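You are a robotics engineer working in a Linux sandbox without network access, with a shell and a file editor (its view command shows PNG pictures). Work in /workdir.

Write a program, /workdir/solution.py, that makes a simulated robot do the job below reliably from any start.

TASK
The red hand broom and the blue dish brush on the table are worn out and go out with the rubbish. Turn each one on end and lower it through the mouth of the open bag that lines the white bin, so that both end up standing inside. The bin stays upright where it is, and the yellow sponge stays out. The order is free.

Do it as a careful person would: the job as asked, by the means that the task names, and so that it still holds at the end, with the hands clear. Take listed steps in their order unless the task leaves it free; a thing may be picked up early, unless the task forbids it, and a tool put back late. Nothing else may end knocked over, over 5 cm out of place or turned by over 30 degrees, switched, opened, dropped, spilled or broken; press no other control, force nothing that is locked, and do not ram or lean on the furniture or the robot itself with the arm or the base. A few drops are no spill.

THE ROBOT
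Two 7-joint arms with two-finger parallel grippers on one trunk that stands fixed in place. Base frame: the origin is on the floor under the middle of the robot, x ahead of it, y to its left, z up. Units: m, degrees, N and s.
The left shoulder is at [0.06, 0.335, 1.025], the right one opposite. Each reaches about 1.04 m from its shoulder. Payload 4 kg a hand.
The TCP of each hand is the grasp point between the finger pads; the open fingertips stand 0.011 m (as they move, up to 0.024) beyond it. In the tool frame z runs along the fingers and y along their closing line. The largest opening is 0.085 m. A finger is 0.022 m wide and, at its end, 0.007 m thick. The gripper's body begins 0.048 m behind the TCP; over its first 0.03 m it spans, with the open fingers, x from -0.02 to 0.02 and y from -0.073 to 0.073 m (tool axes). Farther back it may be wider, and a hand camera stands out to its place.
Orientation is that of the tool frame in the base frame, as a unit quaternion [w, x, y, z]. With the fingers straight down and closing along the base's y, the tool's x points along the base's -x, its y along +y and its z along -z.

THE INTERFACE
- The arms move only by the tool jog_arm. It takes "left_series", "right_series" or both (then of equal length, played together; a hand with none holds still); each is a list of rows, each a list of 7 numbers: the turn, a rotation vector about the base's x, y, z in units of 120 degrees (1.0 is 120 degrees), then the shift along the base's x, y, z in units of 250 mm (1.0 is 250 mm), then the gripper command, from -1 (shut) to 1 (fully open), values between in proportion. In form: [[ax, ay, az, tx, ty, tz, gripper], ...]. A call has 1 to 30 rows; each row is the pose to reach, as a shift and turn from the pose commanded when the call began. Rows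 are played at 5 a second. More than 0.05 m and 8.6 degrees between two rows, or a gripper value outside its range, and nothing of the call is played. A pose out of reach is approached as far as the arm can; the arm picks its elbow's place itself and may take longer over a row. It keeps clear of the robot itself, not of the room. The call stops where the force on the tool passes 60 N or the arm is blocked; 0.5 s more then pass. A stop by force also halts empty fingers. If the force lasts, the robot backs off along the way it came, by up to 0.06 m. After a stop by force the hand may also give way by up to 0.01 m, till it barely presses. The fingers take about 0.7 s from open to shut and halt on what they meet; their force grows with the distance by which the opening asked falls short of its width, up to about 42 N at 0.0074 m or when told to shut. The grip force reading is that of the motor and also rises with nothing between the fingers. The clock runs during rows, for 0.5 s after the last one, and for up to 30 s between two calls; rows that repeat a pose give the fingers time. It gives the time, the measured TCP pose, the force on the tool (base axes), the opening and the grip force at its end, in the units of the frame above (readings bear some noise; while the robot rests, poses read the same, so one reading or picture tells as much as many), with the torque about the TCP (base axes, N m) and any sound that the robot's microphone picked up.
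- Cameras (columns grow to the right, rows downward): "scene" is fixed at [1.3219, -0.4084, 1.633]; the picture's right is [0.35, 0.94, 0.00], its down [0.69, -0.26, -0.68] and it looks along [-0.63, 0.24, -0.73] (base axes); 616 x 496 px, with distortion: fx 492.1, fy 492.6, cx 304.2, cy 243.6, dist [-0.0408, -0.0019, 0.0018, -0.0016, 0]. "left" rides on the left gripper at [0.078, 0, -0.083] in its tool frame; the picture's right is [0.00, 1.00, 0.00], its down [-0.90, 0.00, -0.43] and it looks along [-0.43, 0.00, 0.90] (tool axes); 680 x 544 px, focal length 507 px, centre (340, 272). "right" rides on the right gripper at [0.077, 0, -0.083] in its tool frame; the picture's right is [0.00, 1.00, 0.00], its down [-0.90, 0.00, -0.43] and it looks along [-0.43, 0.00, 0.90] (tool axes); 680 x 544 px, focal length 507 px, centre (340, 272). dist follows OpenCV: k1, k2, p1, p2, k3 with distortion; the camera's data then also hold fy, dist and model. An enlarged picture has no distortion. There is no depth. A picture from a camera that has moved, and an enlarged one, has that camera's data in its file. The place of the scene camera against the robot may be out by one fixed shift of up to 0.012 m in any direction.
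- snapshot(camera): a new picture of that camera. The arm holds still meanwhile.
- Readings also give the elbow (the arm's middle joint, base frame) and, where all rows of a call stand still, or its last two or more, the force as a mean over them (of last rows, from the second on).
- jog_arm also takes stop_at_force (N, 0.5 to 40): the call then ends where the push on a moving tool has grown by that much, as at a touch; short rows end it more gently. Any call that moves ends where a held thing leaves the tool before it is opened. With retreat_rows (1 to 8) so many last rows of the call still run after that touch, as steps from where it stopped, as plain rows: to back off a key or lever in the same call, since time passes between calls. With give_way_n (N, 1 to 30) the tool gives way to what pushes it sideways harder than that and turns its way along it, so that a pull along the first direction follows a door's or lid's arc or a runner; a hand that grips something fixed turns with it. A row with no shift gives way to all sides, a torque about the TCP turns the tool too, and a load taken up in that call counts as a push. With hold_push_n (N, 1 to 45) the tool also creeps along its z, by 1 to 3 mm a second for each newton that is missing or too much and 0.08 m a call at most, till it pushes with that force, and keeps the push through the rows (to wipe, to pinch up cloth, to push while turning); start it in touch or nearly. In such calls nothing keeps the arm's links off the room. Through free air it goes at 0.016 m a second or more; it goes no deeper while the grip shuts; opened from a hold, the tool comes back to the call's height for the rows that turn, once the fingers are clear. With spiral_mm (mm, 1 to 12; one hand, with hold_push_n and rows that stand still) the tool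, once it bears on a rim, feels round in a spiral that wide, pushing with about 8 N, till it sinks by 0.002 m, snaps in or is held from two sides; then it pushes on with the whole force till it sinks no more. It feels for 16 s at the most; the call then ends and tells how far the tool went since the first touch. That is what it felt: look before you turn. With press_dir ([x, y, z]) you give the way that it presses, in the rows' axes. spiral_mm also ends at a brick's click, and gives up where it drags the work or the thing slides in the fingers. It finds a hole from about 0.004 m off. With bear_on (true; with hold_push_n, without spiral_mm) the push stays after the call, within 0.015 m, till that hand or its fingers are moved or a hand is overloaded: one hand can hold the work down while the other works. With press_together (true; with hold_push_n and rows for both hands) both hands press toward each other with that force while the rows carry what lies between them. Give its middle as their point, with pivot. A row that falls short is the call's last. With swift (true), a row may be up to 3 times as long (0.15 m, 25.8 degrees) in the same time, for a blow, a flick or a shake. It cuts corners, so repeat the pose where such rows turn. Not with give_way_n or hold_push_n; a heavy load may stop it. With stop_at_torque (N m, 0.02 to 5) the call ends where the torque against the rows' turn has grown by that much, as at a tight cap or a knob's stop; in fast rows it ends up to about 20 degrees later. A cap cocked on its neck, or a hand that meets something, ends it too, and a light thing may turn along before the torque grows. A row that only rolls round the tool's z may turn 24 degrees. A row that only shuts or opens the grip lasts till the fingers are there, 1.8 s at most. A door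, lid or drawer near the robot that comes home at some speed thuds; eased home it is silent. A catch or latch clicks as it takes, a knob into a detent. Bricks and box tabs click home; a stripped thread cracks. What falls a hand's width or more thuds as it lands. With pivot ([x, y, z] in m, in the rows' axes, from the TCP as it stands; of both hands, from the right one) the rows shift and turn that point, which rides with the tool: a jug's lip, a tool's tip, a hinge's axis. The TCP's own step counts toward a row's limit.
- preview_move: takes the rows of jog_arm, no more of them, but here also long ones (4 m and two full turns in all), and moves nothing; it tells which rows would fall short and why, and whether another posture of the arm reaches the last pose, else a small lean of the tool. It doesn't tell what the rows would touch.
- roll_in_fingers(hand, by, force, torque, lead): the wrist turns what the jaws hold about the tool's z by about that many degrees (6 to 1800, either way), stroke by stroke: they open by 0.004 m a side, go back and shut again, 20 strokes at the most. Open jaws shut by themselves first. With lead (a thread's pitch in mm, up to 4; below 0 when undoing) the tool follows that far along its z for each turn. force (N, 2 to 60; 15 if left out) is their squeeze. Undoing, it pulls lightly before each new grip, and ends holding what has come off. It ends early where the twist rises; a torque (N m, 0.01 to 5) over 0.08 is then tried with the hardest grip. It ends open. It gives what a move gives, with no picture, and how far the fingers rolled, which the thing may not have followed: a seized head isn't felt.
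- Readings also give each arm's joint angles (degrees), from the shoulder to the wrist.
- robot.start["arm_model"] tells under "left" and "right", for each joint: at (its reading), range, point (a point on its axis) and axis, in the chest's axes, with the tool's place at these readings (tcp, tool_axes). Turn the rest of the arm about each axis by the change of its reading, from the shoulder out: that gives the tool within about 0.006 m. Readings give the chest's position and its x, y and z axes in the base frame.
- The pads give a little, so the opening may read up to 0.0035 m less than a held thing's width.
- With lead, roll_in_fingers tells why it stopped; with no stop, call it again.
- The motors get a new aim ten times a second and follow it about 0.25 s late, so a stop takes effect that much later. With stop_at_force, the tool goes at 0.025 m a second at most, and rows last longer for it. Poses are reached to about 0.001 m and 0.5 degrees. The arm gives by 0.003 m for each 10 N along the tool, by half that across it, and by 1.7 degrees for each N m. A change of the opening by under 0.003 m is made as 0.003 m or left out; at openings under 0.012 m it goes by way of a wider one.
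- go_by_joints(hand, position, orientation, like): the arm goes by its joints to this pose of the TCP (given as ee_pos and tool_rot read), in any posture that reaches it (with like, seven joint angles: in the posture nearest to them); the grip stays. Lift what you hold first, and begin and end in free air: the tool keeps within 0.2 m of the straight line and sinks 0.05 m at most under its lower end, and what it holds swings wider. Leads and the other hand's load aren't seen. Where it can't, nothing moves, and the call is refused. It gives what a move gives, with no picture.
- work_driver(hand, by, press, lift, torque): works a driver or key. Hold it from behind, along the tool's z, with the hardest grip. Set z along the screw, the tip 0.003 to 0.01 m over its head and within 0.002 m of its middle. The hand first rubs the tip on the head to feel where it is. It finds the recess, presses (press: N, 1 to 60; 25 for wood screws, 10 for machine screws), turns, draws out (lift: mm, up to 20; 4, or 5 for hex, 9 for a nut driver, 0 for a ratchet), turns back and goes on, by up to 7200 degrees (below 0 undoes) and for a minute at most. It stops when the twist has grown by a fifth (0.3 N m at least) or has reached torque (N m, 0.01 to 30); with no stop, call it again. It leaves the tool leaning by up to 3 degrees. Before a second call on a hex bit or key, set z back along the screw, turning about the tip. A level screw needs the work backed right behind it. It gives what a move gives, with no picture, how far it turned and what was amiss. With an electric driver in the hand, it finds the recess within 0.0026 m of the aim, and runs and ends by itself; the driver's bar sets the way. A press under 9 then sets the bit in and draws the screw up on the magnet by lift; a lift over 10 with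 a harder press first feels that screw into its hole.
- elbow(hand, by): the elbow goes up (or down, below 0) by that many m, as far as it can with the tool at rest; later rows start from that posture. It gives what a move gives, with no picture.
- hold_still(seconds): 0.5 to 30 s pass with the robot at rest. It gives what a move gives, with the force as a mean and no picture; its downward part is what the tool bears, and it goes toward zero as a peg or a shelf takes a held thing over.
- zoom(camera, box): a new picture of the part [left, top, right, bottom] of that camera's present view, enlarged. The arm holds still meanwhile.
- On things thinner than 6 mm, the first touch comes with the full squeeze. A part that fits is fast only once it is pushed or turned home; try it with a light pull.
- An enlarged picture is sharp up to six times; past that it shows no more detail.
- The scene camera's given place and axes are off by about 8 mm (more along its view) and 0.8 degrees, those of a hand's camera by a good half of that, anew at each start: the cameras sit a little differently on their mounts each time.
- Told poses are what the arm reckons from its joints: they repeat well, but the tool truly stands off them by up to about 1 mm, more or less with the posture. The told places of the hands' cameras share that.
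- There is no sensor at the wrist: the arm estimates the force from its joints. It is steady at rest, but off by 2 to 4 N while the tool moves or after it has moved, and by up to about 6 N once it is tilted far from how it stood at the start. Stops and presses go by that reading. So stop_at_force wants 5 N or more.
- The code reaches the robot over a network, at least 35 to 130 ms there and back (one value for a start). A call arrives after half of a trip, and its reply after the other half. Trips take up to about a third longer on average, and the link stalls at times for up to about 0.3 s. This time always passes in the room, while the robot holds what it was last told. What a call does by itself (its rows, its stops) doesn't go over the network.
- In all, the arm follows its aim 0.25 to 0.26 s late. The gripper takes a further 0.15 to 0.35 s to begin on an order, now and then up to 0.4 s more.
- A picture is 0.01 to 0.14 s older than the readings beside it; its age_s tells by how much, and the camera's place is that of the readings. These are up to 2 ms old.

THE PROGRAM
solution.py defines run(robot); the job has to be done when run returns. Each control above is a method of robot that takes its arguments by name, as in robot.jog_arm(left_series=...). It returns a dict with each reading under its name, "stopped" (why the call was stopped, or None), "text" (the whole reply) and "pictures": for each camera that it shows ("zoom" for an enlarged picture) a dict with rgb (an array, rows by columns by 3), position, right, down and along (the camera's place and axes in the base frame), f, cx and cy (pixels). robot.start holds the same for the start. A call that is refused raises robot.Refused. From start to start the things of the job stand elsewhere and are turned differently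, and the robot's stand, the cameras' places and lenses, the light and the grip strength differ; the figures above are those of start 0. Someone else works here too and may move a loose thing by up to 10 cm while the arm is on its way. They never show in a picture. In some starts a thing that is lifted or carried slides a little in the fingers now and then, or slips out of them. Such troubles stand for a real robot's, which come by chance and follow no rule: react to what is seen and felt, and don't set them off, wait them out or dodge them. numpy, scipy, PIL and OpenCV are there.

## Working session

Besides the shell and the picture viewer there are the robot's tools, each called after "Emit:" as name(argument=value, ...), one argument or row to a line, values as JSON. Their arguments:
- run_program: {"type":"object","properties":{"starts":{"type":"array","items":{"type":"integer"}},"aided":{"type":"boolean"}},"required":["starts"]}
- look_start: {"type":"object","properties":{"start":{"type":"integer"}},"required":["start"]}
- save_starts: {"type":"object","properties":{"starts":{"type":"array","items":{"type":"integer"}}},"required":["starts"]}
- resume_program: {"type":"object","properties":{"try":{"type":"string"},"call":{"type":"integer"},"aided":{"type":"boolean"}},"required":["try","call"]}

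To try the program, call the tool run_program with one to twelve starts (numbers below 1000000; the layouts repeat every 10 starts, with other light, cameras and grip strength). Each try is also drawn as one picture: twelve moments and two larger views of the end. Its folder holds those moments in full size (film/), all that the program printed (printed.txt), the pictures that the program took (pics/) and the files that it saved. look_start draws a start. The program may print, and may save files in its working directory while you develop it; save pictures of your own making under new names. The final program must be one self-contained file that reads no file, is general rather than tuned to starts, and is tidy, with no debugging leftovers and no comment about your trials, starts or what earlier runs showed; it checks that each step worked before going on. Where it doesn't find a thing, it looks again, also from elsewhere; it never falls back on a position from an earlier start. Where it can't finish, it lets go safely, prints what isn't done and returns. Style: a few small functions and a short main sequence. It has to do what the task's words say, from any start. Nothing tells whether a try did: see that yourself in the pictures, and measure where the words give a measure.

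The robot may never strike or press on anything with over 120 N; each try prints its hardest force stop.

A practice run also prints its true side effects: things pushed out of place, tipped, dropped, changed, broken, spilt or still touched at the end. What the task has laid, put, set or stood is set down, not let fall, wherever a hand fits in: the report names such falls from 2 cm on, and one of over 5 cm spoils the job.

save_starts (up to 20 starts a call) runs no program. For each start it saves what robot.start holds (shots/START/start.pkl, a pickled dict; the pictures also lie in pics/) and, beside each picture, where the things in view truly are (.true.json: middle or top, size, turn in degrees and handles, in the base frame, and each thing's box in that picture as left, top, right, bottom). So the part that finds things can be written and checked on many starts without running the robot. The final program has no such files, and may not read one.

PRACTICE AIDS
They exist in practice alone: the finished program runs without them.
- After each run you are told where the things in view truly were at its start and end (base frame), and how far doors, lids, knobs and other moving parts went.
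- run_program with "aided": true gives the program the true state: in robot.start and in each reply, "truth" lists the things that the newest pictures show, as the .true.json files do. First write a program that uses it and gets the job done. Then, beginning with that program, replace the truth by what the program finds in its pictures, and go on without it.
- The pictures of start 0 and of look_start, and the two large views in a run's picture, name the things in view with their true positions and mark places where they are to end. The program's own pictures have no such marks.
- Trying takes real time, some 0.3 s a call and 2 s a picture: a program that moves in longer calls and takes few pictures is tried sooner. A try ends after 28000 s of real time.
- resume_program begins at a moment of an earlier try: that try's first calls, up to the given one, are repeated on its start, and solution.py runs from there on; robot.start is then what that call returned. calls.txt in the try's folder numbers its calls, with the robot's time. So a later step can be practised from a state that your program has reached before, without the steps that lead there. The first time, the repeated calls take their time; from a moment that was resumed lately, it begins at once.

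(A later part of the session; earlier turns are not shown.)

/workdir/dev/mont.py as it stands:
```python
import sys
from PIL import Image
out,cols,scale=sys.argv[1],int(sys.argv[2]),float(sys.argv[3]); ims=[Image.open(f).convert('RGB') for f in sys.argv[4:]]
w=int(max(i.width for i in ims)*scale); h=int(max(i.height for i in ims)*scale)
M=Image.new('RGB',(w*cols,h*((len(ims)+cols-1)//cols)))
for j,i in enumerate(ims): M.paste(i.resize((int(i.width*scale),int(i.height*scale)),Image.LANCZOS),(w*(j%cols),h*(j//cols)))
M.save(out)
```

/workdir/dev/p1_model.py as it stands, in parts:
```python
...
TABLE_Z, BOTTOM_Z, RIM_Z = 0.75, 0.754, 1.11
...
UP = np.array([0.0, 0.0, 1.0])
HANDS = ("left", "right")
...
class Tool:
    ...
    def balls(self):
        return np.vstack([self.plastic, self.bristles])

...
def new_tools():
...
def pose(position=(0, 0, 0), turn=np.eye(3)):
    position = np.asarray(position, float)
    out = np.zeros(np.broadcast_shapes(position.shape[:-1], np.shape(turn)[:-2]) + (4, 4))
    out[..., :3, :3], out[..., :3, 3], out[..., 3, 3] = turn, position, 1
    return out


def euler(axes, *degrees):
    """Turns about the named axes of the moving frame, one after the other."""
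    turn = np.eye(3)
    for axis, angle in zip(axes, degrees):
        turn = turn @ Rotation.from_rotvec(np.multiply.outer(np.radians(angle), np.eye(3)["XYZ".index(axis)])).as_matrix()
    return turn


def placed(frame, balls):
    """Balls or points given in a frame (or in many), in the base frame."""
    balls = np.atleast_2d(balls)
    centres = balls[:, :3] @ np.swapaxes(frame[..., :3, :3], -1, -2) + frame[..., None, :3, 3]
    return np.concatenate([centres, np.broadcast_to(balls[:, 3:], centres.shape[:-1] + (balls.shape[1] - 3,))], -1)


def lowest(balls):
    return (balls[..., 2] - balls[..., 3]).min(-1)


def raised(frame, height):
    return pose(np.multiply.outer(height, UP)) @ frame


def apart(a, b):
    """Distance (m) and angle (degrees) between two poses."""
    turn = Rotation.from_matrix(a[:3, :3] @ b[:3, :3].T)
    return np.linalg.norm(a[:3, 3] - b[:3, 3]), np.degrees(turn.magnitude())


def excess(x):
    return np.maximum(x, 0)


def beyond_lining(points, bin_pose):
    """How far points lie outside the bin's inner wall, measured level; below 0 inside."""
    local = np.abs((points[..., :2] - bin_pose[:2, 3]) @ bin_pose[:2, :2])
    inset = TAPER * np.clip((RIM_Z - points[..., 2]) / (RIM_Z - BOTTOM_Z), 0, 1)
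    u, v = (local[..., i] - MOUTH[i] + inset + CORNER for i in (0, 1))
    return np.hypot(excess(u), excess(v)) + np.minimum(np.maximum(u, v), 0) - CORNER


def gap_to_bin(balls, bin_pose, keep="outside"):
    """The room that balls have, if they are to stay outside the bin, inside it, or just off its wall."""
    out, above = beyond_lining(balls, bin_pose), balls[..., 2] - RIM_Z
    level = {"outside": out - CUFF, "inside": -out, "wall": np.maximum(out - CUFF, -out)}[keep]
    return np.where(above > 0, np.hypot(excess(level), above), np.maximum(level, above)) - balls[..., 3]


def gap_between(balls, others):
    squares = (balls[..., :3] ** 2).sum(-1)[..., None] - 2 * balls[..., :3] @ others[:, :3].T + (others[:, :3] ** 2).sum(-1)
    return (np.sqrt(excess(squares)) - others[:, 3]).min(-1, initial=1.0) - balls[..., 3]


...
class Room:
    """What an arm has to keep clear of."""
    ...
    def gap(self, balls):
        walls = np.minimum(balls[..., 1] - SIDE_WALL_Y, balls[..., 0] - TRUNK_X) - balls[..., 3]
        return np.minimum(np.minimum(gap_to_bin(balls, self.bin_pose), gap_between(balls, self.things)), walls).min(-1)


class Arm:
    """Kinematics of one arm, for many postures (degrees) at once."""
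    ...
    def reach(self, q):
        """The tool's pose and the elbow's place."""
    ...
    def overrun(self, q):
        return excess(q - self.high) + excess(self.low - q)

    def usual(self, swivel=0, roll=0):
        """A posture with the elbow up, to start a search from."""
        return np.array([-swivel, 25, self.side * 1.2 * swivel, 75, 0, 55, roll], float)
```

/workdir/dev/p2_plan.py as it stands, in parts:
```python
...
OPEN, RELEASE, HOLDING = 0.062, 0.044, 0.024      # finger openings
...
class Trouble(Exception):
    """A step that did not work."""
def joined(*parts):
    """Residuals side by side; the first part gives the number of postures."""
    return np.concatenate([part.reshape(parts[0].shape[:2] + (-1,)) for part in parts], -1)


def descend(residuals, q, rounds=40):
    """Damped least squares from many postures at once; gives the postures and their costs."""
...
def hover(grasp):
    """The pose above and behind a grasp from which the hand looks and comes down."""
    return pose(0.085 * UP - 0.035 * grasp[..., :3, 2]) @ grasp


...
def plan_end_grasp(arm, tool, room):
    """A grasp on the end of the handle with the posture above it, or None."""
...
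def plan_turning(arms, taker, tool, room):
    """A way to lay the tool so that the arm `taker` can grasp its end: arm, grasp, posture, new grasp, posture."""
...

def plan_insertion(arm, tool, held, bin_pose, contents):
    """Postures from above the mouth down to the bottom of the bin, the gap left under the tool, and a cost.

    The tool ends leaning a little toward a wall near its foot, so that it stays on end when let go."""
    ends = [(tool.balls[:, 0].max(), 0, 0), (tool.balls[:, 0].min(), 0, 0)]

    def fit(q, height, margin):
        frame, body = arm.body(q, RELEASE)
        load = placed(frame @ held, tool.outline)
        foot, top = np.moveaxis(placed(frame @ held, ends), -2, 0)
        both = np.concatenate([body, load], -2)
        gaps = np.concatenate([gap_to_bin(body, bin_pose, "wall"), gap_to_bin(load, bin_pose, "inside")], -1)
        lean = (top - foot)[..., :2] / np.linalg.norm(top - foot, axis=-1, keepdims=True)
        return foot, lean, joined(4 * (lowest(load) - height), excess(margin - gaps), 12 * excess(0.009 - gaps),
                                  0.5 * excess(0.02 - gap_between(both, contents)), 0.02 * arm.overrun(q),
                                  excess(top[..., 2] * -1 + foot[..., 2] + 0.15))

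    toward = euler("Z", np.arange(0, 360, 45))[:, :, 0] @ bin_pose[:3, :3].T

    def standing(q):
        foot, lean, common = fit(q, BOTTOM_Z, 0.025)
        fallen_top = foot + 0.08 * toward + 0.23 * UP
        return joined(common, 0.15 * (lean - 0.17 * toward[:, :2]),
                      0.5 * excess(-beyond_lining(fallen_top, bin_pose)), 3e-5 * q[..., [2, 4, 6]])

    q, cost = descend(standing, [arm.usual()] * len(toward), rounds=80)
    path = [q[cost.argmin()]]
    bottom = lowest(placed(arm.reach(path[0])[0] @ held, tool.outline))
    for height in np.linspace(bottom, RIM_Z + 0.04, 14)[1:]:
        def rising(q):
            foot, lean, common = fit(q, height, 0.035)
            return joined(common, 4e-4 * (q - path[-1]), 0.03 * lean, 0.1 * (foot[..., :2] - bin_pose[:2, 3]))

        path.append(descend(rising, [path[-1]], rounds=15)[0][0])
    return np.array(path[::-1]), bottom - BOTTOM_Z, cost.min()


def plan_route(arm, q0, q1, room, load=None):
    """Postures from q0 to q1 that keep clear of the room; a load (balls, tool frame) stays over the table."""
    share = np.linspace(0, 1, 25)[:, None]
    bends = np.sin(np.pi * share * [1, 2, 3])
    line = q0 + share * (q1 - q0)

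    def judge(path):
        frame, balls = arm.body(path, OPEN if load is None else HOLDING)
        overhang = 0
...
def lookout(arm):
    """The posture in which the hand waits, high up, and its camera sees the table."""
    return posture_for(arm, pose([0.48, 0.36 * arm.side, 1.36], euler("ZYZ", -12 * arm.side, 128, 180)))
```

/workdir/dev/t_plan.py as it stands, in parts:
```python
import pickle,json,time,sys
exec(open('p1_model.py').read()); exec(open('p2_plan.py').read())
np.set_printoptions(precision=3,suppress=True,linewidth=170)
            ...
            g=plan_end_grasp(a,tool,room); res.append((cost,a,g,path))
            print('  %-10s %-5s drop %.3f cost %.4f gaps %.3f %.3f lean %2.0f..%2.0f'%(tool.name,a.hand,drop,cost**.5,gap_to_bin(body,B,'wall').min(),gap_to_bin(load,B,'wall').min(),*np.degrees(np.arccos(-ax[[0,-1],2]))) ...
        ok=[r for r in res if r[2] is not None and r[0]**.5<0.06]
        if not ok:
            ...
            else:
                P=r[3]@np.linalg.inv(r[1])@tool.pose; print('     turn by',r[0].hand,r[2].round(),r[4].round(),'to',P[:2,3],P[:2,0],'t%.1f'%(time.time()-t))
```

```bash
cd /workdir/dev; python3 - <<'E'
s=open('p2_plan.py').read()
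a=s.index('def plan_insertion('); b=s.index('def plan_route(')
s=s[:a]+'''def plan_insertion(arm, tool, held, bin_pose, contents):
    """Postures from above the mouth down to the bottom of the bin, the gap left under the tool, and a cost.

    The tool ends leaning a little toward a wall near its foot, so that it stays on end when let go."""
    ends = [(tool.balls[:, 0].max(), 0, 0), (tool.balls[:, 0].min(), 0, 0)]
    middle = bin_pose[:3, 3] * [1, 1, 0] + BOTTOM_Z * UP
    toward, facing = np.transpose(list(product(range(0, 360, 45), (-70, -25, 20))))
    toward = euler("Z", toward)[:, :, 0] @ bin_pose[:3, :3].T
    facing = euler("Z", facing * arm.side)[:, :, 0]

    def stance(frame):
        foot, top = np.moveaxis(placed(frame @ held, ends), -2, 0)
        return foot, (top - foot) / (ends[0][0] - ends[1][0])

    def rough(q):
        frame = arm.reach(q)[0]
        foot, axis = stance(frame)
        return joined(foot - middle, 0.1 * (axis - UP), 0.01 * (frame[..., :3, 2] - facing),
                      0.02 * arm.overrun(q), 1e-4 * q[..., [2, 4, 6]])

    def fit(q, height, margin):
        frame, body = arm.body(q, RELEASE)
        load = placed(frame @ held, tool.outline)
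        gaps = np.concatenate([gap_to_bin(body, bin_pose, "wall"), gap_to_bin(load, bin_pose, "inside")], -1)
        crowding = excess(0.02 - gap_between(np.concatenate([body, load], -2), contents))
        return *stance(frame), joined(excess(margin - gaps), 12 * excess(0.009 - gaps), 4 * (lowest(load) - height),
                                      0.5 * crowding, 0.02 * arm.overrun(q))

    def standing(q):
        foot, axis, common = fit(q, BOTTOM_Z, 0.025)
        short_of_wall = excess(-beyond_lining(foot + 0.08 * toward + 0.23 * UP, bin_pose))
        return joined(common, 0.15 * (axis - 0.17 * toward)[..., :2], 0.5 * short_of_wall, 1e-4 * q[..., [2, 4, 6]])

    q, cost = descend(standing, descend(rough, [arm.usual()] * len(toward))[0], rounds=80)
    path = [q[cost.argmin()]]
    bottom = lowest(placed(arm.reach(path[0])[0] @ held, tool.outline))
    for height in np.linspace(bottom, RIM_Z + 0.04, 14)[1:]:
        def rising(q):
            foot, axis, common = fit(q, height, 0.035)
            return joined(common, 8e-4 * (q - path[-1]), 0.03 * axis[..., :2], 0.1 * (foot - middle)[..., :2])

        path.append(descend(rising, [path[-1]], rounds=20)[0][0])
    return np.array(path[::-1]), bottom - BOTTOM_Z, np.sqrt(cost.min())


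'''+s[b:]
open('p2_plan.py','w').write(s)
s=open('t_plan.py').read()
s=s.replace("cost**.5","cost").replace("r[0]**.5<0.06","r[0]<0.1").replace("None if g is None else g[1].round()","g is not None").replace("r[2].round(),r[4].round(),","")
open('t_plan.py','w').write(s)
E
time python3 t_plan.py | sed 's/  */ /g' | cut -c1-190
```

```text
== layout 0 bin [ 0.75 -0.261] 88.0
 dish brush right drop 0.000 cost 0.4972 gaps -0.013 0.006 lean 27..39 q [-47. 71. -30. 75. 115. -69. -41.] foot [0.04 0.02] to [-0.34 -0.53] step 15.0 t0.4 grasp True
 turn by right to [ 0.75 -0.5 ] [1. 0.] t0.7
 hand broom left drop 0.027 cost 0.1335 gaps 0.004 0.009 lean 19.. 6 q [34. 64. -9. 19. -4. 52. 11.] foot [ 0.03 -0.03] to [0. 0.1] step 6.0 t0.4 grasp True
 hand broom right drop 0.000 cost 0.0062 gaps 0.025 0.023 lean 12.. 9 q [-17. 46. -33. 60. -2. 53. 36.] foot [0. 0.05] to [ 0.16 -0. ] step 8.0 t0.4 grasp True
== layout 1 bin [0.825 0. ] 90.0
 dish brush right drop 0.001 cost 0.0249 gaps 0.011 0.025 lean 12..13 q [ 14. 66. -17. 21. 0. 60. 17.] foot [-0.01 -0.01] to [0.22 0.03] step 6.0 t0.4 grasp True
 hand broom left drop 0.000 cost 0.0103 gaps 0.019 0.023 lean 15.. 8 q [ 14. 63. -9. 20. -12. 66. 25.] foot [ 0.01 -0.01] to [0.13 0.01] step 3.0 t0.4 grasp True
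 hand broom right drop 0.000 cost 0.0097 gaps 0.019 0.023 lean 15.. 8 q [ 15. 62. -0. 20. -20. 67. 26.] foot [0. 0.01] to [ 0.14 -0.01] step 3.0 t0.4 grasp True
== layout 2 bin [0.812 0.079] -5.0
 dish brush right drop 0.000 cost 0.0146 gaps 0.017 0.034 lean 12.. 9 q [ 32. 67. 16. 20. -14. 52. 9.] foot [ 0.04 -0.01] to [0.03 0.16] step 4.0 t0.4 grasp False
 turn by right to [ 0.69 -0.23] [ 0.5 -0.866] t0.5
 hand broom left drop 0.000 cost 0.0043 gaps 0.024 0.024 lean 15.. 9 q [ 11. 50. -14. 48. 1. 48. 29.] foot [ 0.03 -0.01] to [-0.01 -0.16] step 2.0 t0.4 grasp False
 hand broom right drop 0.000 cost 0.0041 gaps 0.024 0.024 lean 15.. 9 q [29. 62. 0. 20. -2. 61. 14.] foot [0.02 0. ] to [0.01 0.15] step 2.0 t0.4 grasp False
 turn by left to [0.66 0.4 ] [0.966 0.259] t0.1
== layout 3 bin [0.715 0.143] -180.0
 dish brush right drop 0.000 cost 0.0078 gaps 0.020 0.026 lean 10.. 9 q [ 39. 60. 8. 33. 1. 48. -17.] foot [0.03 0.02] to [0.16 0.01] step 10.0 t0.4 grasp True
 hand broom left drop 0.000 cost 0.0041 gaps 0.024 0.024 lean 16.. 9 q [ 3. 34. -18. 79. 3. 32. 25.] foot [ 0.03 -0. ] to [ 0. -0.16] step 3.0 t0.4 grasp True
 hand broom right drop -0.000 cost 0.0028 gaps 0.025 0.024 lean 14.. 9 q [39. 54. 3. 37. 4. 52. 2.] foot [0.04 0. ] to [0. 0.16] step 3.0 t0.4 grasp False
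== layout 4 bin [ 0.655 -0.001] 115.0
 dish brush right drop 0.035 cost 0.6715 gaps -0.028 0.006 lean 12..13 q [ 27. 28. 2. 112. -1. -21. -0.] foot [ 0.06 -0.01] to [-0.2 -0.1] step 51.0 t0.3 grasp True
 turn by right to [ 0.72 -0.32] [0.707 0.707] t0.6
 hand broom left drop -0.000 cost 0.0028 gaps 0.025 0.024 lean 16.. 9 q [23. 35. -6. 76. -4. 33. -1.] foot [ 0.02 -0.04] to [0.15 0.07] step 4.0 t0.4 grasp False
 hand broom right drop 0.000 cost 0.0065 gaps 0.025 0.023 lean 12.. 9 q [ 5. 45. -31. 61. -6. 54. 42.] foot [-0.02 0.04] to [0.15 0.07] step 8.0 t0.4 grasp False
 turn by left to [0.66 0.46] [0.866 0.5 ] t0.2
== layout 5 bin [ 0.732 -0.069] 173.0
 dish brush right drop 0.000 cost 0.0076 gaps 0.020 0.026 lean 13.. 9 q [23. 45. 4. 65. -2. 31. -7.] foot [0.04 0.01] to [ 0.16 -0.01] step 9.0 t0.4 grasp False
 turn by right to [ 0.72 -0.35] [0.707 0.707] t0.4
 hand broom left drop 0.000 cost 0.0033 gaps 0.025 0.024 lean 15.. 9 q [28. 47. -7. 53. 2. 44. 16.] foot [ 0.03 -0.01] to [-0.02 -0.16] step 3.0 t0.4 grasp False
 hand broom right drop 0.000 cost 0.0029 gaps 0.025 0.024 lean 16.. 9 q [21. 38. -3. 70. 3. 35. 10.] foot [ 0.03 -0. ] to [0.02 0.16] step 3.0 t0.4 grasp False
 turn by left to [0.66 0.46] [0.866 0.5 ] t0.1
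== layout 6 bin [0.775 0. ] 90.0
 dish brush right drop 0.000 cost 0.0095 gaps 0.020 0.027 lean 10.. 9 q [ 14. 63. -23. 29. -7. 61. 52.] foot [0.02 0.03] to [0.01 0.16] step 12.0 t0.4 grasp True
 hand broom left drop 0.000 cost 0.0046 gaps 0.025 0.023 lean 13.. 9 q [ 17. 55. -11. 35. -8. 59. 20.] foot [ 0. -0.05] to [ 0.16 -0. ] step 6.0 t0.4 grasp False
 hand broom right drop 0.000 cost 0.0045 gaps 0.031 0.024 lean 13.. 9 q [ 14. 57. -18. 32. -4. 61. 24.] foot [0. 0.05] to [0.16 0. ] step 4.0 t0.4 grasp False
 turn by left to [0.63 0.46] [0.866 0.5 ] t0.1
== layout 7 bin [0.825 0. ] 90.0
 dish brush right drop 0.001 cost 0.0243 gaps 0.011 0.025 lean 12..13 q [ 13. 66. -21. 20. 3. 61. 17.] foot [-0.01 -0.01] to [0.22 0.04] step 5.0 t0.4 grasp False
 turn by right to [ 0.72 -0.29] [ 0.707 -0.707] t0.5
 hand broom left drop 0.000 cost 0.0096 gaps 0.019 0.023 lean 15.. 8 q [ 15. 62. -1. 20. -19. 67. 24.] foot [ 0. -0.01] to [0.15 0.01] step 4.0 t0.4 grasp False
 hand broom right drop 0.000 cost 0.0103 gaps 0.018 0.023 lean 15.. 9 q [ 16. 62. -1. 20. -18. 67. 23.] foot [0. 0.01] to [ 0.15 -0.01] step 4.0 t0.4 grasp False
 turn by left to [0.84 0.31] [ 0.707 -0.707] t0.2
== layout 8 bin [0.793 0.034] 3.0
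 dish brush right drop 0.000 cost 0.0075 gaps 0.020 0.027 lean 10.. 9 q [25. 63. -1. 27. -1. 51. -2.] foot [0.03 0.02] to [0.16 0.02] step 10.0 t0.3 grasp False
 turn by right to [ 0.72 -0.23] [0.707 0.707] t0.3
 hand broom left drop 0.000 cost 0.0032 gaps 0.025 0.024 lean 15.. 9 q [20. 49. -5. 50. 2. 45. 15.] foot [ 0.03 -0. ] to [ 0.01 -0.16] step 3.0 t0.4 grasp True
 hand broom right drop 0.000 cost 0.0033 gaps 0.025 0.024 lean 15.. 9 q [25. 54. -6. 39. 1. 51. 17.] foot [0.03 0. ] to [-0.01 0.16] step 3.0 t0.4 grasp False
== layout 9 bin [ 0.663 -0.079] 176.0
 dish brush right drop 0.000 cost 0.0076 gaps 0.020 0.027 lean 14.. 9 q [23. 36. 2. 83. -2. 22. -4.] foot [0.04 0.02] to [ 0.16 -0. ] step 8.0 t0.4 grasp False
 turn by right to [ 0.72 -0.35] [0.707 0.707] t0.4
 hand broom left drop 0.000 cost 0.0029 gaps 0.025 0.024 lean 16.. 9 q [36. 39. -1. 68. 4. 36. 7.] foot [ 0.03 -0. ] to [-0.01 -0.16] step 3.0 t0.4 grasp False
 hand broom right drop 0.000 cost 0.0030 gaps 0.025 0.024 lean 17.. 9 q [20. 29. -6. 86. 4. 28. 11.] foot [0.03 0. ] to [0.01 0.16] step 3.0 t0.4 grasp False
 turn by left to [0.66 0.28] [0.707 0.707] t0.1
real	0m17.521s
user	0m16.349s
sys	0m1.228s
```

```bash
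cd /workdir/dev; python3 - <<'E'
s=open('p2_plan.py').read()
s=s.replace('''joined(foot - middle, 0.1 * (axis - UP), 0.01 * (frame[..., :3, 2] - facing),''','''joined(foot - middle - 0.13 * UP, 0.1 * (axis - UP), 0.04 * (frame[..., :3, 2] - facing),''')
s=s.replace("(-70, -25, 20)","(-75, -25, 25, 75)")
open('p2_plan.py','w').write(s)
E
python3 t_plan.py | sed 's/  */ /g' | grep -E "dish|==" | cut -c1-150
cat > p4_rig.py <<'E'


# ---------------------------------------------------------------- moving

class Slipped(Trouble):
    """The hand has lost what it held."""


class Rig:
    """The robot with its newest readings."""

    def __init__(self, robot):
        self.robot, self.state = robot, dict(robot.start)
        self.arms = [Arm(hand, robot.start) for hand in HANDS]
        self.command = dict.fromkeys(HANDS, 1.0)

    def call(self, control, **arguments):
        try:
            reply = getattr(self.robot, control)(**arguments)
        except self.robot.Refused as refusal:
            raise Trouble(f"{control} was refused: {refusal}") from refusal
        self.state.update(reply)
        return reply

    def tool(self, arm):
        w, x, y, z = self.state[f"{arm.hand}_tool_rot"]
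        return pose(self.state[f"{arm.hand}_ee_pos"], Rotation.from_quat([x, y, z, w]).as_matrix())

    def joints(self, arm):
        return np.array(self.state[f"{arm.hand}_joint angles"])

    def holding(self, arm):
        return self.command[arm.hand] < 0 and 0.005 < self.state[f"{arm.hand}_grip_width"] < 0.045 \
            and self.state[f"{arm.hand}_gripper_force"] > 5

    def fingers(self, arm, opening):
        self.command[arm.hand] = 2 * opening / 0.085 - 1
        self.call("jog_arm", **{f"{arm.hand}_series": [[0.0] * 6 + [self.command[arm.hand]]] * 3})

    def glide(self, arm, poses, pace=1.0, **options):
        """Moves through the poses in straight lines; gives the reason if the arm was stopped."""
        poses = list(poses)
        for _ in range(20):
            origin = here = self.tool(arm)
            rows = []
            while poses and len(rows) < 20:
                distance, angle = apart(here, poses[0])
                steps = max(1, int(np.ceil(max(distance / 0.04, angle / 8) / pace)))
                turn = Rotation.from_matrix(poses[0][:3, :3] @ here[:3, :3].T).as_rotvec() / steps
                here = pose(here[:3, 3] + (poses[0] - here)[:3, 3] / steps, Rotation.from_rotvec(turn).as_matrix() @ here[:3, :3])
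                turned = Rotation.from_matrix(here[:3, :3] @ origin[:3, :3].T).as_rotvec(degrees=True)
                rows.append(np.r_[turned / 120, (here - origin)[:3, 3] / 0.25, self.command[arm.hand]].tolist())
                poses = poses[1:] if steps == 1 else poses
            stopped = self.call("jog_arm", **{f"{arm.hand}_series": rows}, **options)["stopped"]
            if stopped:
                return stopped
            distance, angle = apart(self.tool(arm), here)
            if distance > 0.02 or angle > 8:
                return f"fell short by {distance:.3f} m and {angle:.0f} degrees"
            if not poses:
                break
        return None

    def take_posture(self, arm, q):
        """Swings the elbow to where it was planned, if the arm has chosen another place for it."""
        if np.abs(self.joints(arm) - q).max() > 15:
            target = arm.reach(q)[0]
            x, y, z, w = Rotation.from_matrix(target[:3, :3]).as_quat().tolist()
            self.call("go_by_joints", hand=arm.hand, position=target[:3, 3].tolist(), orientation=[w, x, y, z], like=q.tolist())
E
cat > a1.py <<'E'
np.set_printoptions(precision=3,suppress=True,linewidth=170)
def tpose(t): return pose(t['centre'],euler('Z',t['yaw']))
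def st(rig,arm,label,q=None):
    s=rig.state; h=arm.hand
    print('%-9s t%.0f'%(label,s['time_s']),'w',s[h+'_grip_width'],s[h+'_gripper_force'],'F',s[h+'_wrist_force'],'' if q is None else 'dq %s'%(rig.joints(arm)-q).round().astype(int))
def tr(rig,name):
    rep=rig.call('snapshot',camera='scene'); return [(t['centre'],t['size'],t['yaw'],t['tilt'],t['foot_top_z']) for t in rep['truth'] if t['name']==name]
def travel(rig,arm,q,room,load=None):
    path=plan_route(arm,rig.joints(arm),q,room,load)
    for part in (path[1:13],path[13:]):
        r=rig.glide(arm,arm.reach(part[1::2])[0]); st(rig,arm,'travel',part[-1])
        if r: print('STOP',r)
        rig.take_posture(arm,part[-1])
def run(robot):
    rig=Rig(robot); T={t['name']:t for t in robot.start['truth']}
    for arm in rig.arms:
        rig.glide(arm,[pose([-0.06,0,0.12])@rig.tool(arm)])
        travel(rig,arm,lookout(arm),Room(pose([0.85,0,0]),np.zeros((0,4))))
        T.update({t['name']:t for t in rig.call('snapshot',camera=arm.hand)['truth']})
    tools=new_tools(); B=tpose(T['rubbish bin'])
    for tool,n in zip(tools,('dish brush','hand brush')): tool.pose=tpose(T[n])
    for k,(tool,n) in enumerate(zip(tools,('dish brush','hand brush'))):
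        arm=rig.arms[1-k] if B[1,3]>-0.2 else rig.arms[1]; other=[a for a in rig.arms if a is not arm][0]
        room=Room(B,np.vstack([other.body(rig.joints(other),OPEN)[1][::2]]+([placed(tools[1].pose,tools[1].outline)] if k==0 else [])))
        g=plan_end_grasp(arm,tool,room)
        if g is None:
            a,grasp,q,target,q2=plan_turning([arm],arm,tool,room)
            rig.fingers(a,OPEN); travel(rig,a,q,room); print(rig.glide(a,[grasp],0.6)); rig.fingers(a,0); st(rig,a,'neck')
            held=np.linalg.inv(grasp)@tool.pose
            rig.glide(a,[hover(grasp)],0.6); print(tr(rig,n)); travel(rig,a,q2,room,placed(held,tool.outline)); rig.glide(a,[raised(target,0.015)],0.6)
            print(rig.glide(a,[raised(target,-0.002)],stop_at_force=6)); st(rig,a,'laid'); rig.fingers(a,OPEN); rig.glide(a,[hover(target)],0.6)
            tool.pose=target@held; print('expected',tool.pose[:3,3],np.degrees(np.arctan2(tool.pose[1,0],tool.pose[0,0])),tr(rig,n))
            g=plan_end_grasp(arm,tool,room)
        grasp,q=g; held=np.linalg.inv(grasp)@tool.pose
        rig.fingers(arm,OPEN); travel(rig,arm,q,room); rig.call('snapshot',camera=arm.hand)
        print(rig.glide(arm,[grasp],0.6)); st(rig,arm,'down'); rig.fingers(arm,0); st(rig,arm,'shut')
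        print(rig.glide(arm,[hover(grasp)],0.6)); st(rig,arm,'lifted'); print((rig.tool(arm)@held)[:3,3],tr(rig,n))
        path,drop,cost=plan_insertion(arm,tool,held,B,np.zeros((0,4))); print('drop',drop,cost)
        travel(rig,arm,path[0],room,placed(held,tool.outline)); print((rig.tool(arm)@held)[:3,3],tr(rig,n))
        rig.call('snapshot',camera=arm.hand); rig.call('snapshot',camera=other.hand)
        F=arm.reach(path)[0]
        print(rig.glide(arm,F[1:-1],0.6)); st(rig,arm,'inside',path[-2])
        print(rig.glide(arm,[F[-1],raised(F[-1],-0.008)],stop_at_force=6)); st(rig,arm,'bottom',path[-1]); print('dz',rig.tool(arm)[2,3]-F[-1][2,3],tr(rig,n))
        rig.fingers(arm,RELEASE); print(rig.glide(arm,F[-2:5:-1],0.6)); st(rig,arm,'out'); rig.glide(arm,F[5::-1]); rig.call('snapshot',camera=arm.hand)
        print('rest',[(t['centre'],t['yaw'],t['tilt'],t['foot_top_z']) for t in rig.state['truth'] if t['name']==n])
        travel(rig,arm,lookout(arm),room)
E
cat p1_model.py p2_plan.py p4_rig.py a1.py > ../solution.py
```

```text
== layout 0 bin [ 0.75 -0.261] 88.0
 dish brush right drop 0.000 cost 0.0109 gaps 0.020 0.027 lean 10.. 9 q [-19. 55. -40. 55. -2. 57. 67.] foot [0.02 0.03] to [0.02 0.16] step 11.0 t0.4
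== layout 1 bin [0.825 0. ] 90.0
 dish brush right drop 0.001 cost 0.0237 gaps 0.012 0.033 lean 12..11 q [ 15. 66. -6. 20. -14. 62. 34.] foot [ 0.01 -0.02] to [0.12 0.14] step 2.0 t0.
== layout 2 bin [0.812 0.079] -5.0
 dish brush right drop 0.000 cost 0.0146 gaps 0.017 0.034 lean 12.. 9 q [ 32. 67. 16. 20. -14. 52. 9.] foot [ 0.04 -0.01] to [0.03 0.16] step 4.0 t0.3
== layout 3 bin [0.715 0.143] -180.0
 dish brush right drop 0.000 cost 0.0078 gaps 0.020 0.026 lean 10.. 9 q [ 39. 60. 8. 33. 1. 48. -17.] foot [0.03 0.02] to [0.16 0.01] step 10.0 t0.4 g
== layout 4 bin [ 0.655 -0.001] 115.0
 dish brush right drop 0.000 cost 0.0112 gaps 0.020 0.027 lean 10.. 9 q [ 2. 55. -42. 57. -2. 58. 70.] foot [0. 0.04] to [-0.06 0.15] step 11.0 t0.5 g
== layout 5 bin [ 0.732 -0.069] 173.0
 dish brush right drop 0.000 cost 0.0076 gaps 0.020 0.026 lean 13.. 9 q [23. 45. 4. 65. -2. 31. -7.] foot [0.04 0.01] to [ 0.16 -0.01] step 9.0 t0.4 g
== layout 6 bin [0.775 0. ] 90.0
 dish brush right drop 0.000 cost 0.0095 gaps 0.020 0.027 lean 10.. 9 q [ 14. 63. -23. 29. -7. 61. 52.] foot [0.02 0.03] to [0.01 0.16] step 12.0 t0.4
== layout 7 bin [0.825 0. ] 90.0
 dish brush right drop 0.001 cost 0.0237 gaps 0.012 0.033 lean 12..11 q [ 16. 66. 0. 20. -20. 63. 35.] foot [ 0.01 -0.03] to [0.12 0.14] step 2.0 t0.4
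== layout 8 bin [0.793 0.034] 3.0
 dish brush right drop 0.000 cost 0.0075 gaps 0.020 0.027 lean 10.. 9 q [25. 63. -1. 27. -1. 51. -2.] foot [0.03 0.02] to [0.16 0.02] step 10.0 t0.4 g
== layout 9 bin [ 0.663 -0.079] 176.0
 dish brush right drop 0.000 cost 0.0076 gaps 0.020 0.027 lean 14.. 9 q [23. 36. 2. 83. -2. 22. -4.] foot [0.04 0.02] to [ 0.16 -0. ] step 8.0 t0.4 gr
```

Emit:
run_program(
  starts=[3,7],
  aided=true,
)

```text
start 3: the program ran to its end; ended at 154 s after 69 calls; force stops 0; side effects: none; picture: runs/005_start3/film.png
truly, at the start (base frame, m): hand brush middle [0.741, 0.443, 0.789], turned -30.0 degrees; dish brush middle [0.731, -0.364, 0.77], turned -5.0 degrees; rubbish bin middle [0.715, 0.143, 0.93], turned -180.0 degrees
truly, at the end (base frame, m): hand brush middle [0.701, 0.344, 0.78], turned -21.0 degrees; rubbish bin top [0.715, 0.143, 0.754], turned -180.0 degrees; dish brush middle [0.804, 0.117, 0.861], turned 127.0 degrees
avel    t30 w 0.0851 0.0 F [-2.0, -0.8, -0.8] dq [ 6  0  4  0  3  0 -3]
travel    t39 w 0.0621 0.1 F [-2.9, -2.6, -0.2] dq [-1  0 -2  0  9  0 -8]
travel    t42 w 0.0623 0.0 F [-1.7, 0.6, -0.5] dq [ 11   3  15   0  18  -5 -21]
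None
down      t46 w 0.0623 0.0 F [-1.2, -0.1, -0.2] 
shut      t48 w 0.0248 34.9 F [-1.3, -0.3, 0.5] 
None
lifted    t49 w 0.0248 35.1 F [-1.8, -1.6, -1.7] 
[ 0.708 -0.361  0.88 ] [([0.708, -0.362, 0.88], [0.25, 0.05, 0.039], -5.0, 0, [0.86, 0.9])]
drop 6.829718873768709e-05 0.007786404257275733
travel    t54 w 0.0248 34.6 F [-1.8, -1.9, -2.7] dq [  8   1  14   0 -23   0  18]
travel    t63 w 0.0248 34.2 F [-1.2, -0.9, -1.1] dq [ 3  0  9  0 -8  0  3]
[0.69  0.125 1.273] [([0.69, 0.125, 1.272], [0.25, 0.05, 0.039], 38.0, 100, [1.145, 1.399])]
None
inside    t69 w 0.0248 35.1 F [-0.4, -0.5, -1.4] dq [ 3  0  9  0 -9  0  4]
None
bottom    t71 w 0.0248 34.8 F [0.5, 0.9, 4.3] dq [  2   0   8   1 -10   0   4]
dz -0.0002527152366008645 [([0.77, 0.163, 0.879], [0.25, 0.05, 0.039], -180.0, 81, [0.751, 1.007])]
None
out       t77 w 0.0437 0.0 F [-0.8, 1.7, -0.9] 
rest [([0.804, 0.117, 0.861], 127.0, 107, [0.737, 0.985])]
travel    t83 w 0.0437 0.0 F [-2.4, 0.6, -0.4] dq [ -3   0 -10   0   8  -1  -3]
travel    t91 w 0.0437 0.0 F [-1.7, 0.9, -3.3] dq [-10   1  -6   0  -4   1   3]
travel    t100 w 0.0623 0.1 F [1.9, -0.8, 1.8] dq [ 3  1  8  0 -7  4  3]
travel    t104 w 0.0623 0.2 F [0.7, 0.2, -0.1] dq [15  1 22  1 -9 10  4]
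None
down      t107 w 0.0623 0.0 F [1.8, 0.0, 1.9] 
shut      t109 w 0.0 28.6 F [1.9, 0.2, 1.1] 
None
lifted    t111 w 0.0 28.3 F [1.4, 0.0, 0.4] 
[0.719 0.456 0.898] [([0.701, 0.344, 0.78], [0.284, 0.036, 0.078], -21.0, 177, [0.733, 0.827])]
drop 5.077335800685034e-07 0.004130566862038049
travel    t116 w 0.0 28.3 F [2.0, 0.5, 0.9] dq [ 3  0  7 -1 -5  3  2]
travel    t123 w 0.0 27.7 F [0.4, -1.5, 1.0] dq [ 9  0 10  0 -2  0  1]
[0.672 0.151 1.287] [([0.701, 0.344, 0.78], [0.284, 0.036, 0.078], -21.0, 177, [0.733, 0.827])]
None
inside    t130 w 0.0 27.8 F [1.3, 0.1, 1.7] dq [ 4 -1  7  0 -8  0  6]
None
bottom    t132 w 0.0 28.4 F [-1.1, 0.0, 1.3] dq [ 4  0  7  1 -8 -1  5]
dz -0.00823436785190057 [([0.701, 0.344, 0.78], [0.284, 0.036, 0.078], -21.0, 177, [0.733, 0.827])]
None
out       t138 w 0.0439 0.0 F [0.2, 0.0, 0.9] 
rest [([0.701, 0.344, 0.78], -21.0, 177, [0.733, 0.827])]
travel    t147 w 0.0439 0.0 F [-0.6, -1.1, -0.1] dq [-1  0 -2  0  2 -1 -2]
travel    t152 w 0.0439 0.1 F [1.2, -0.1, 1.1] dq [-17   1 -11  -1  -7   2   5]

start 7: the program ran to its end; ended at 204 s after 99 calls; force stops 0; side effects: none; picture: runs/005_start7/film.png
truly, at the start (base frame, m): hand brush middle [0.886, 0.31, 0.789], turned -93.0 degrees; dish brush middle [0.801, -0.3, 0.77], turned -87.0 degrees; rubbish bin middle [0.825, 0.0, 0.93], turned 90.0 degrees
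truly, at the end (base frame, m): hand brush middle [0.789, 0.022, 0.894], turned 126.0 degrees; dish brush middle [0.707, -0.263, 0.762], turned -108.0 degrees
-13  -2  13   1  -3]
None
bottom    t90 w 0.0 20.5 F [-0.8, -1.4, -0.1] dq [ -2   0 -13   2  13  -3  -3]
dz -0.008338734238230283 [([0.707, -0.263, 0.762], [0.25, 0.05, 0.039], -108.0, 165, [0.72, 0.805])]
None
out       t96 w 0.0435 0.1 F [-1.3, -0.5, 1.0] 
rest [([0.707, -0.263, 0.762], -108.0, 165, [0.72, 0.805])]
travel    t102 w 0.0435 0.0 F [-1.4, -0.9, -0.8] dq [-2  0 -8  0  6  0 -1]
travel    t109 w 0.0435 0.1 F [-2.1, -0.2, 2.3] dq [-23   1 -14  -1 -10   3   7]
travel    t121 w 0.0624 0.1 F [0.6, -3.9, -1.5] dq [ 2  0  6  0 -7  1  3]
travel    t125 w 0.0624 0.0 F [0.2, -4.4, -0.7] dq [  9   1  24   0 -26   4  12]
None
neck      t132 w 0.0301 25.5 F [-0.4, -2.4, -1.8] 
[([0.871, 0.31, 0.904], [0.284, 0.036, 0.078], -91.0, 1, [0.864, 0.943])]
travel    t136 w 0.0301 25.8 F [0.9, -3.1, -2.6] dq [  5   1  14   0 -14   0   8]
travel    t138 w 0.0301 25.6 F [0.6, -1.6, -3.5] dq [ 12   3  29   1 -29  -2  16]
None
laid      t143 w 0.0301 26.1 F [-2.0, -1.4, 0.7] 
expected [0.84  0.31  0.789] -45.000000000000014 [([0.843, 0.311, 0.789], [0.284, 0.036, 0.078], -44.0, 0, [0.75, 0.828])]
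travel    t151 w 0.0624 0.0 F [-0.1, -3.0, -2.3] dq [-10   1 -20  -1  20  -1 -12]
travel    t155 w 0.0624 0.0 F [1.5, -2.1, -1.7] dq [-10   1 -19   0  15  -8  -8]
None
down      t158 w 0.0624 0.0 F [0.9, -2.0, -1.4] 
shut      t160 w 0.0221 25.6 F [0.6, -1.6, -1.2] 
None
lifted    t161 w 0.0221 26.0 F [-0.3, -1.9, -2.0] 
[0.822 0.329 0.897] [([0.807, 0.342, 0.851], [0.284, 0.036, 0.078], -45.0, 30, [0.747, 0.956])]
drop 0.00015632987967806322 0.009690757536520399
travel    t166 w 0.0221 25.0 F [1.7, -2.5, -3.1] dq [ 0  0  0 -1  0  1 -1]
travel    t171 w 0.0221 26.1 F [0.7, -3.3, -2.3] dq [ 0  1  3 -2 -3  2  0]
[0.775 0.021 1.287] [([0.754, 0.042, 1.275], [0.284, 0.036, 0.078], 95.0, 85, [1.129, 1.42])]
None
inside    t178 w 0.0221 25.7 F [1.9, -1.7, -3.5] dq [ 0 -1  2  2 -2 -1  1]
stopped in row 2 (left hand): the force on the tool changed by as much as was asked; the commanded pose now lies on the row's line, as far along as the tool got
bottom    t181 w 0.0221 26.3 F [0.3, -1.8, -2.6] dq [ 0  1  3 -2 -2  2  0]
dz -0.00020719616154019072 [([0.825, 0.009, 0.894], [0.284, 0.036, 0.078], 155.0, 68, [0.747, 1.042])]
None
out       t187 w 0.0445 0.0 F [1.1, -1.0, -1.8] 
rest [([0.789, 0.022, 0.894], 126.0, 82, [0.748, 1.04])]
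travel    t195 w 0.0445 0.0 F [-0.4, -3.0, -1.6] dq [-2  0 -6  1  6 -1 -2]
travel    t202 w 0.0445 0.2 F [1.2, -2.6, -1.0] dq [-18   1 -11   0  -7   2   6]
```

```bash
cd /workdir; head -32 runs/005_start7/printed.txt | grep -v travel; ls runs/005_start3/pics/*.png | xargs -n1 basename | tr '\n' ' '; echo; ls runs/005_start7/pics/*.png | xargs -n1 basename | tr '\n' ' '
```

```text
None
neck      t48 w 0.0 21.2 F [0.6, 0.2, 0.3] 
[([0.711, -0.249, 0.762], [0.25, 0.05, 0.039], -98.0, 165, [0.72, 0.805])]
None
laid      t57 w 0.0 21.4 F [0.5, 0.6, 1.0] 
expected [ 0.72 -0.29  0.77] -45.0 [([0.707, -0.263, 0.762], [0.25, 0.05, 0.039], -108.0, 165, [0.72, 0.805])]
None
down      t69 w 0.0624 0.1 F [-0.3, -0.6, 1.7] 
shut      t72 w 0.0 21.2 F [-0.8, -1.3, 1.6] 
None
lifted    t73 w 0.0 21.3 F [0.5, -0.9, 0.7] 
[ 0.704 -0.274  0.881] [([0.707, -0.263, 0.762], [0.25, 0.05, 0.039], -108.0, 165, [0.72, 0.805])]
drop 0.0007054160917087104 0.023709628629346016
[ 0.788 -0.015  1.273] [([0.707, -0.263, 0.762], [0.25, 0.05, 0.039], -108.0, 165, [0.72, 0.805])]
None
inside    t88 w 0.0 20.6 F [0.2, -1.3, 1.1] dq [ -2   1 -13  -2  13   1  -3]
None
bottom    t90 w 0.0 20.5 F [-0.8, -1.4, -0.1] dq [ -2   0 -13   2  13  -3  -3]
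dz -0.008338734238230283 [([0.707, -0.263, 0.762], [0.25, 0.05, 0.039], -108.0, 165, [0.72, 0.805])]
None
000_left.png 000_right.png 000_scene.png 009_left.png 018_right.png 026_right.png 031_scene.png 038_scene.png 039_right.png 040_left.png 045_scene.png 050_right.png 063_left.png 068_scene.png 073_scene.png 074_left.png 075_right.png 080_scene.png 085_left.png 
000_left.png 000_right.png 000_scene.png 009_left.png 018_right.png 029_scene.png 037_scene.png 043_right.png 048_scene.png 052_scene.png 053_right.png 054_left.png 059_scene.png 064_right.png 082_scene.png 091_scene.png 098_left.png 102_scene.png 106_scene.png 107_left.png 108_right.png 113_scene.png 117_left.png 
```

```bash
cd /workdir; A=runs/005_start3/pics; B=runs/005_start7/pics; python3 dev/mont.py /tmp/a.png 4 0.68 $A/009_left.png $A/018_right.png $A/026_right.png $A/039_right.png $A/040_left.png $A/050_right.png $A/063_left.png $B/029_scene.png $B/098_left.png $B/107_left.png $B/108_right.png $B/117_left.png
```

```text
(no output)
```

View /tmp/a.png

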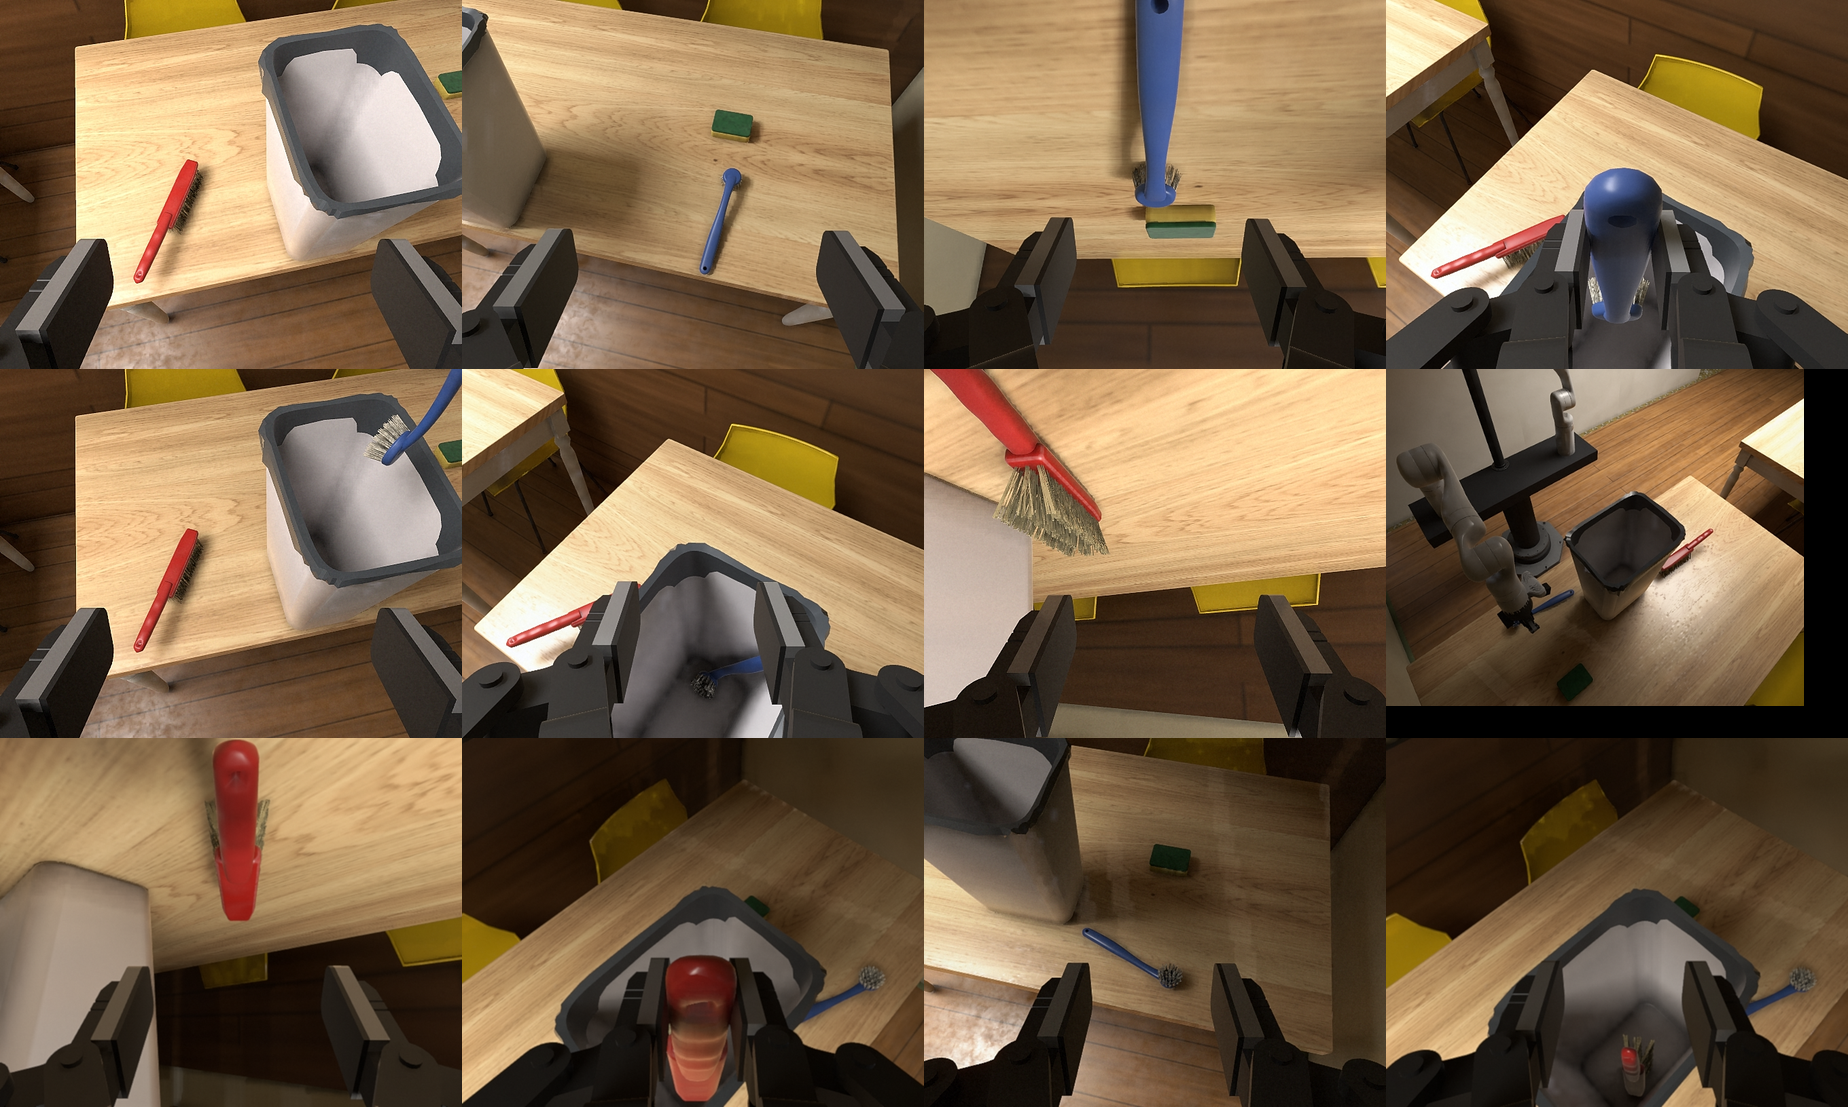

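```bash
cd /workdir/dev; cat > spy.py <<'E'
class Spy:
    def __init__(s,r): s.r=r; s.start=r.start; s.Refused=r.Refused; s.last={}; s.n=0
    def __getattr__(s,name):
        def f(**kw):
            rep=getattr(s.r,name)(**kw); s.n+=1
            for t in rep.get('truth',[]):
                v=np.r_[t['centre'] if 'centre' in t else [0,0,0],t.get('yaw',0)/500,t.get('tilt',0)/500]; o=s.last.get(t['name'])
                if o is not None and np.abs(v-o).max()>0.004 and 'centre' in t: print('   SPY',s.n,name,rep.get('time_s'),t['name'],t['centre'],t['yaw'],t['tilt'],'L',rep.get('left_ee_pos'),'R',rep.get('right_ee_pos'))
                s.last[t['name']]=v
            return rep
        return f
E
cat > a2.py <<'E'
def run(robot):
    rig=Rig(Spy(robot)); T={t['name']:t for t in robot.start['truth']}; arm=rig.arms[1]
    for a in rig.arms:
        rig.glide(a,[pose([-0.06,0,0.12])@rig.tool(a)])
        travel(rig,a,lookout(a),Room(pose([0.85,0,0]),np.zeros((0,4))))
        T.update({t['name']:t for t in rig.call('snapshot',camera=a.hand)['truth']})
    tools=new_tools(); B=tpose(T['rubbish bin'])
    for arm,tool,n in zip(rig.arms[::-1],tools,('dish brush','hand brush')):
        tool.pose=tpose(T[n]); room=Room(B,placed(tool.pose,tool.outline)); rig.call('snapshot',camera='scene')
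        g=plan_end_grasp(arm,tool,Room(B,np.zeros((0,4))))
        q=g[1] if g else plan_turning([arm],arm,tool,Room(B,np.zeros((0,4))))[2]
        path=plan_route(arm,rig.joints(arm),q,room); print('route gap',room.gap(arm.body(path,OPEN)[1]).min())
        for k in range(2,25,2):
            rig.glide(arm,[arm.reach(path[k])[0]])
            if k>12: rig.call('snapshot',camera='scene')
        rig.call('hold_still',seconds=2); rig.call('snapshot',camera='scene')
        travel(rig,arm,lookout(arm),room)
E
sed -n '1,/^def run/p' a1.py | head -n -1 > a1head.py; cat p1_model.py p2_plan.py p4_rig.py spy.py a1head.py a2.py > ../solution.py
```

```text
(no output)
```

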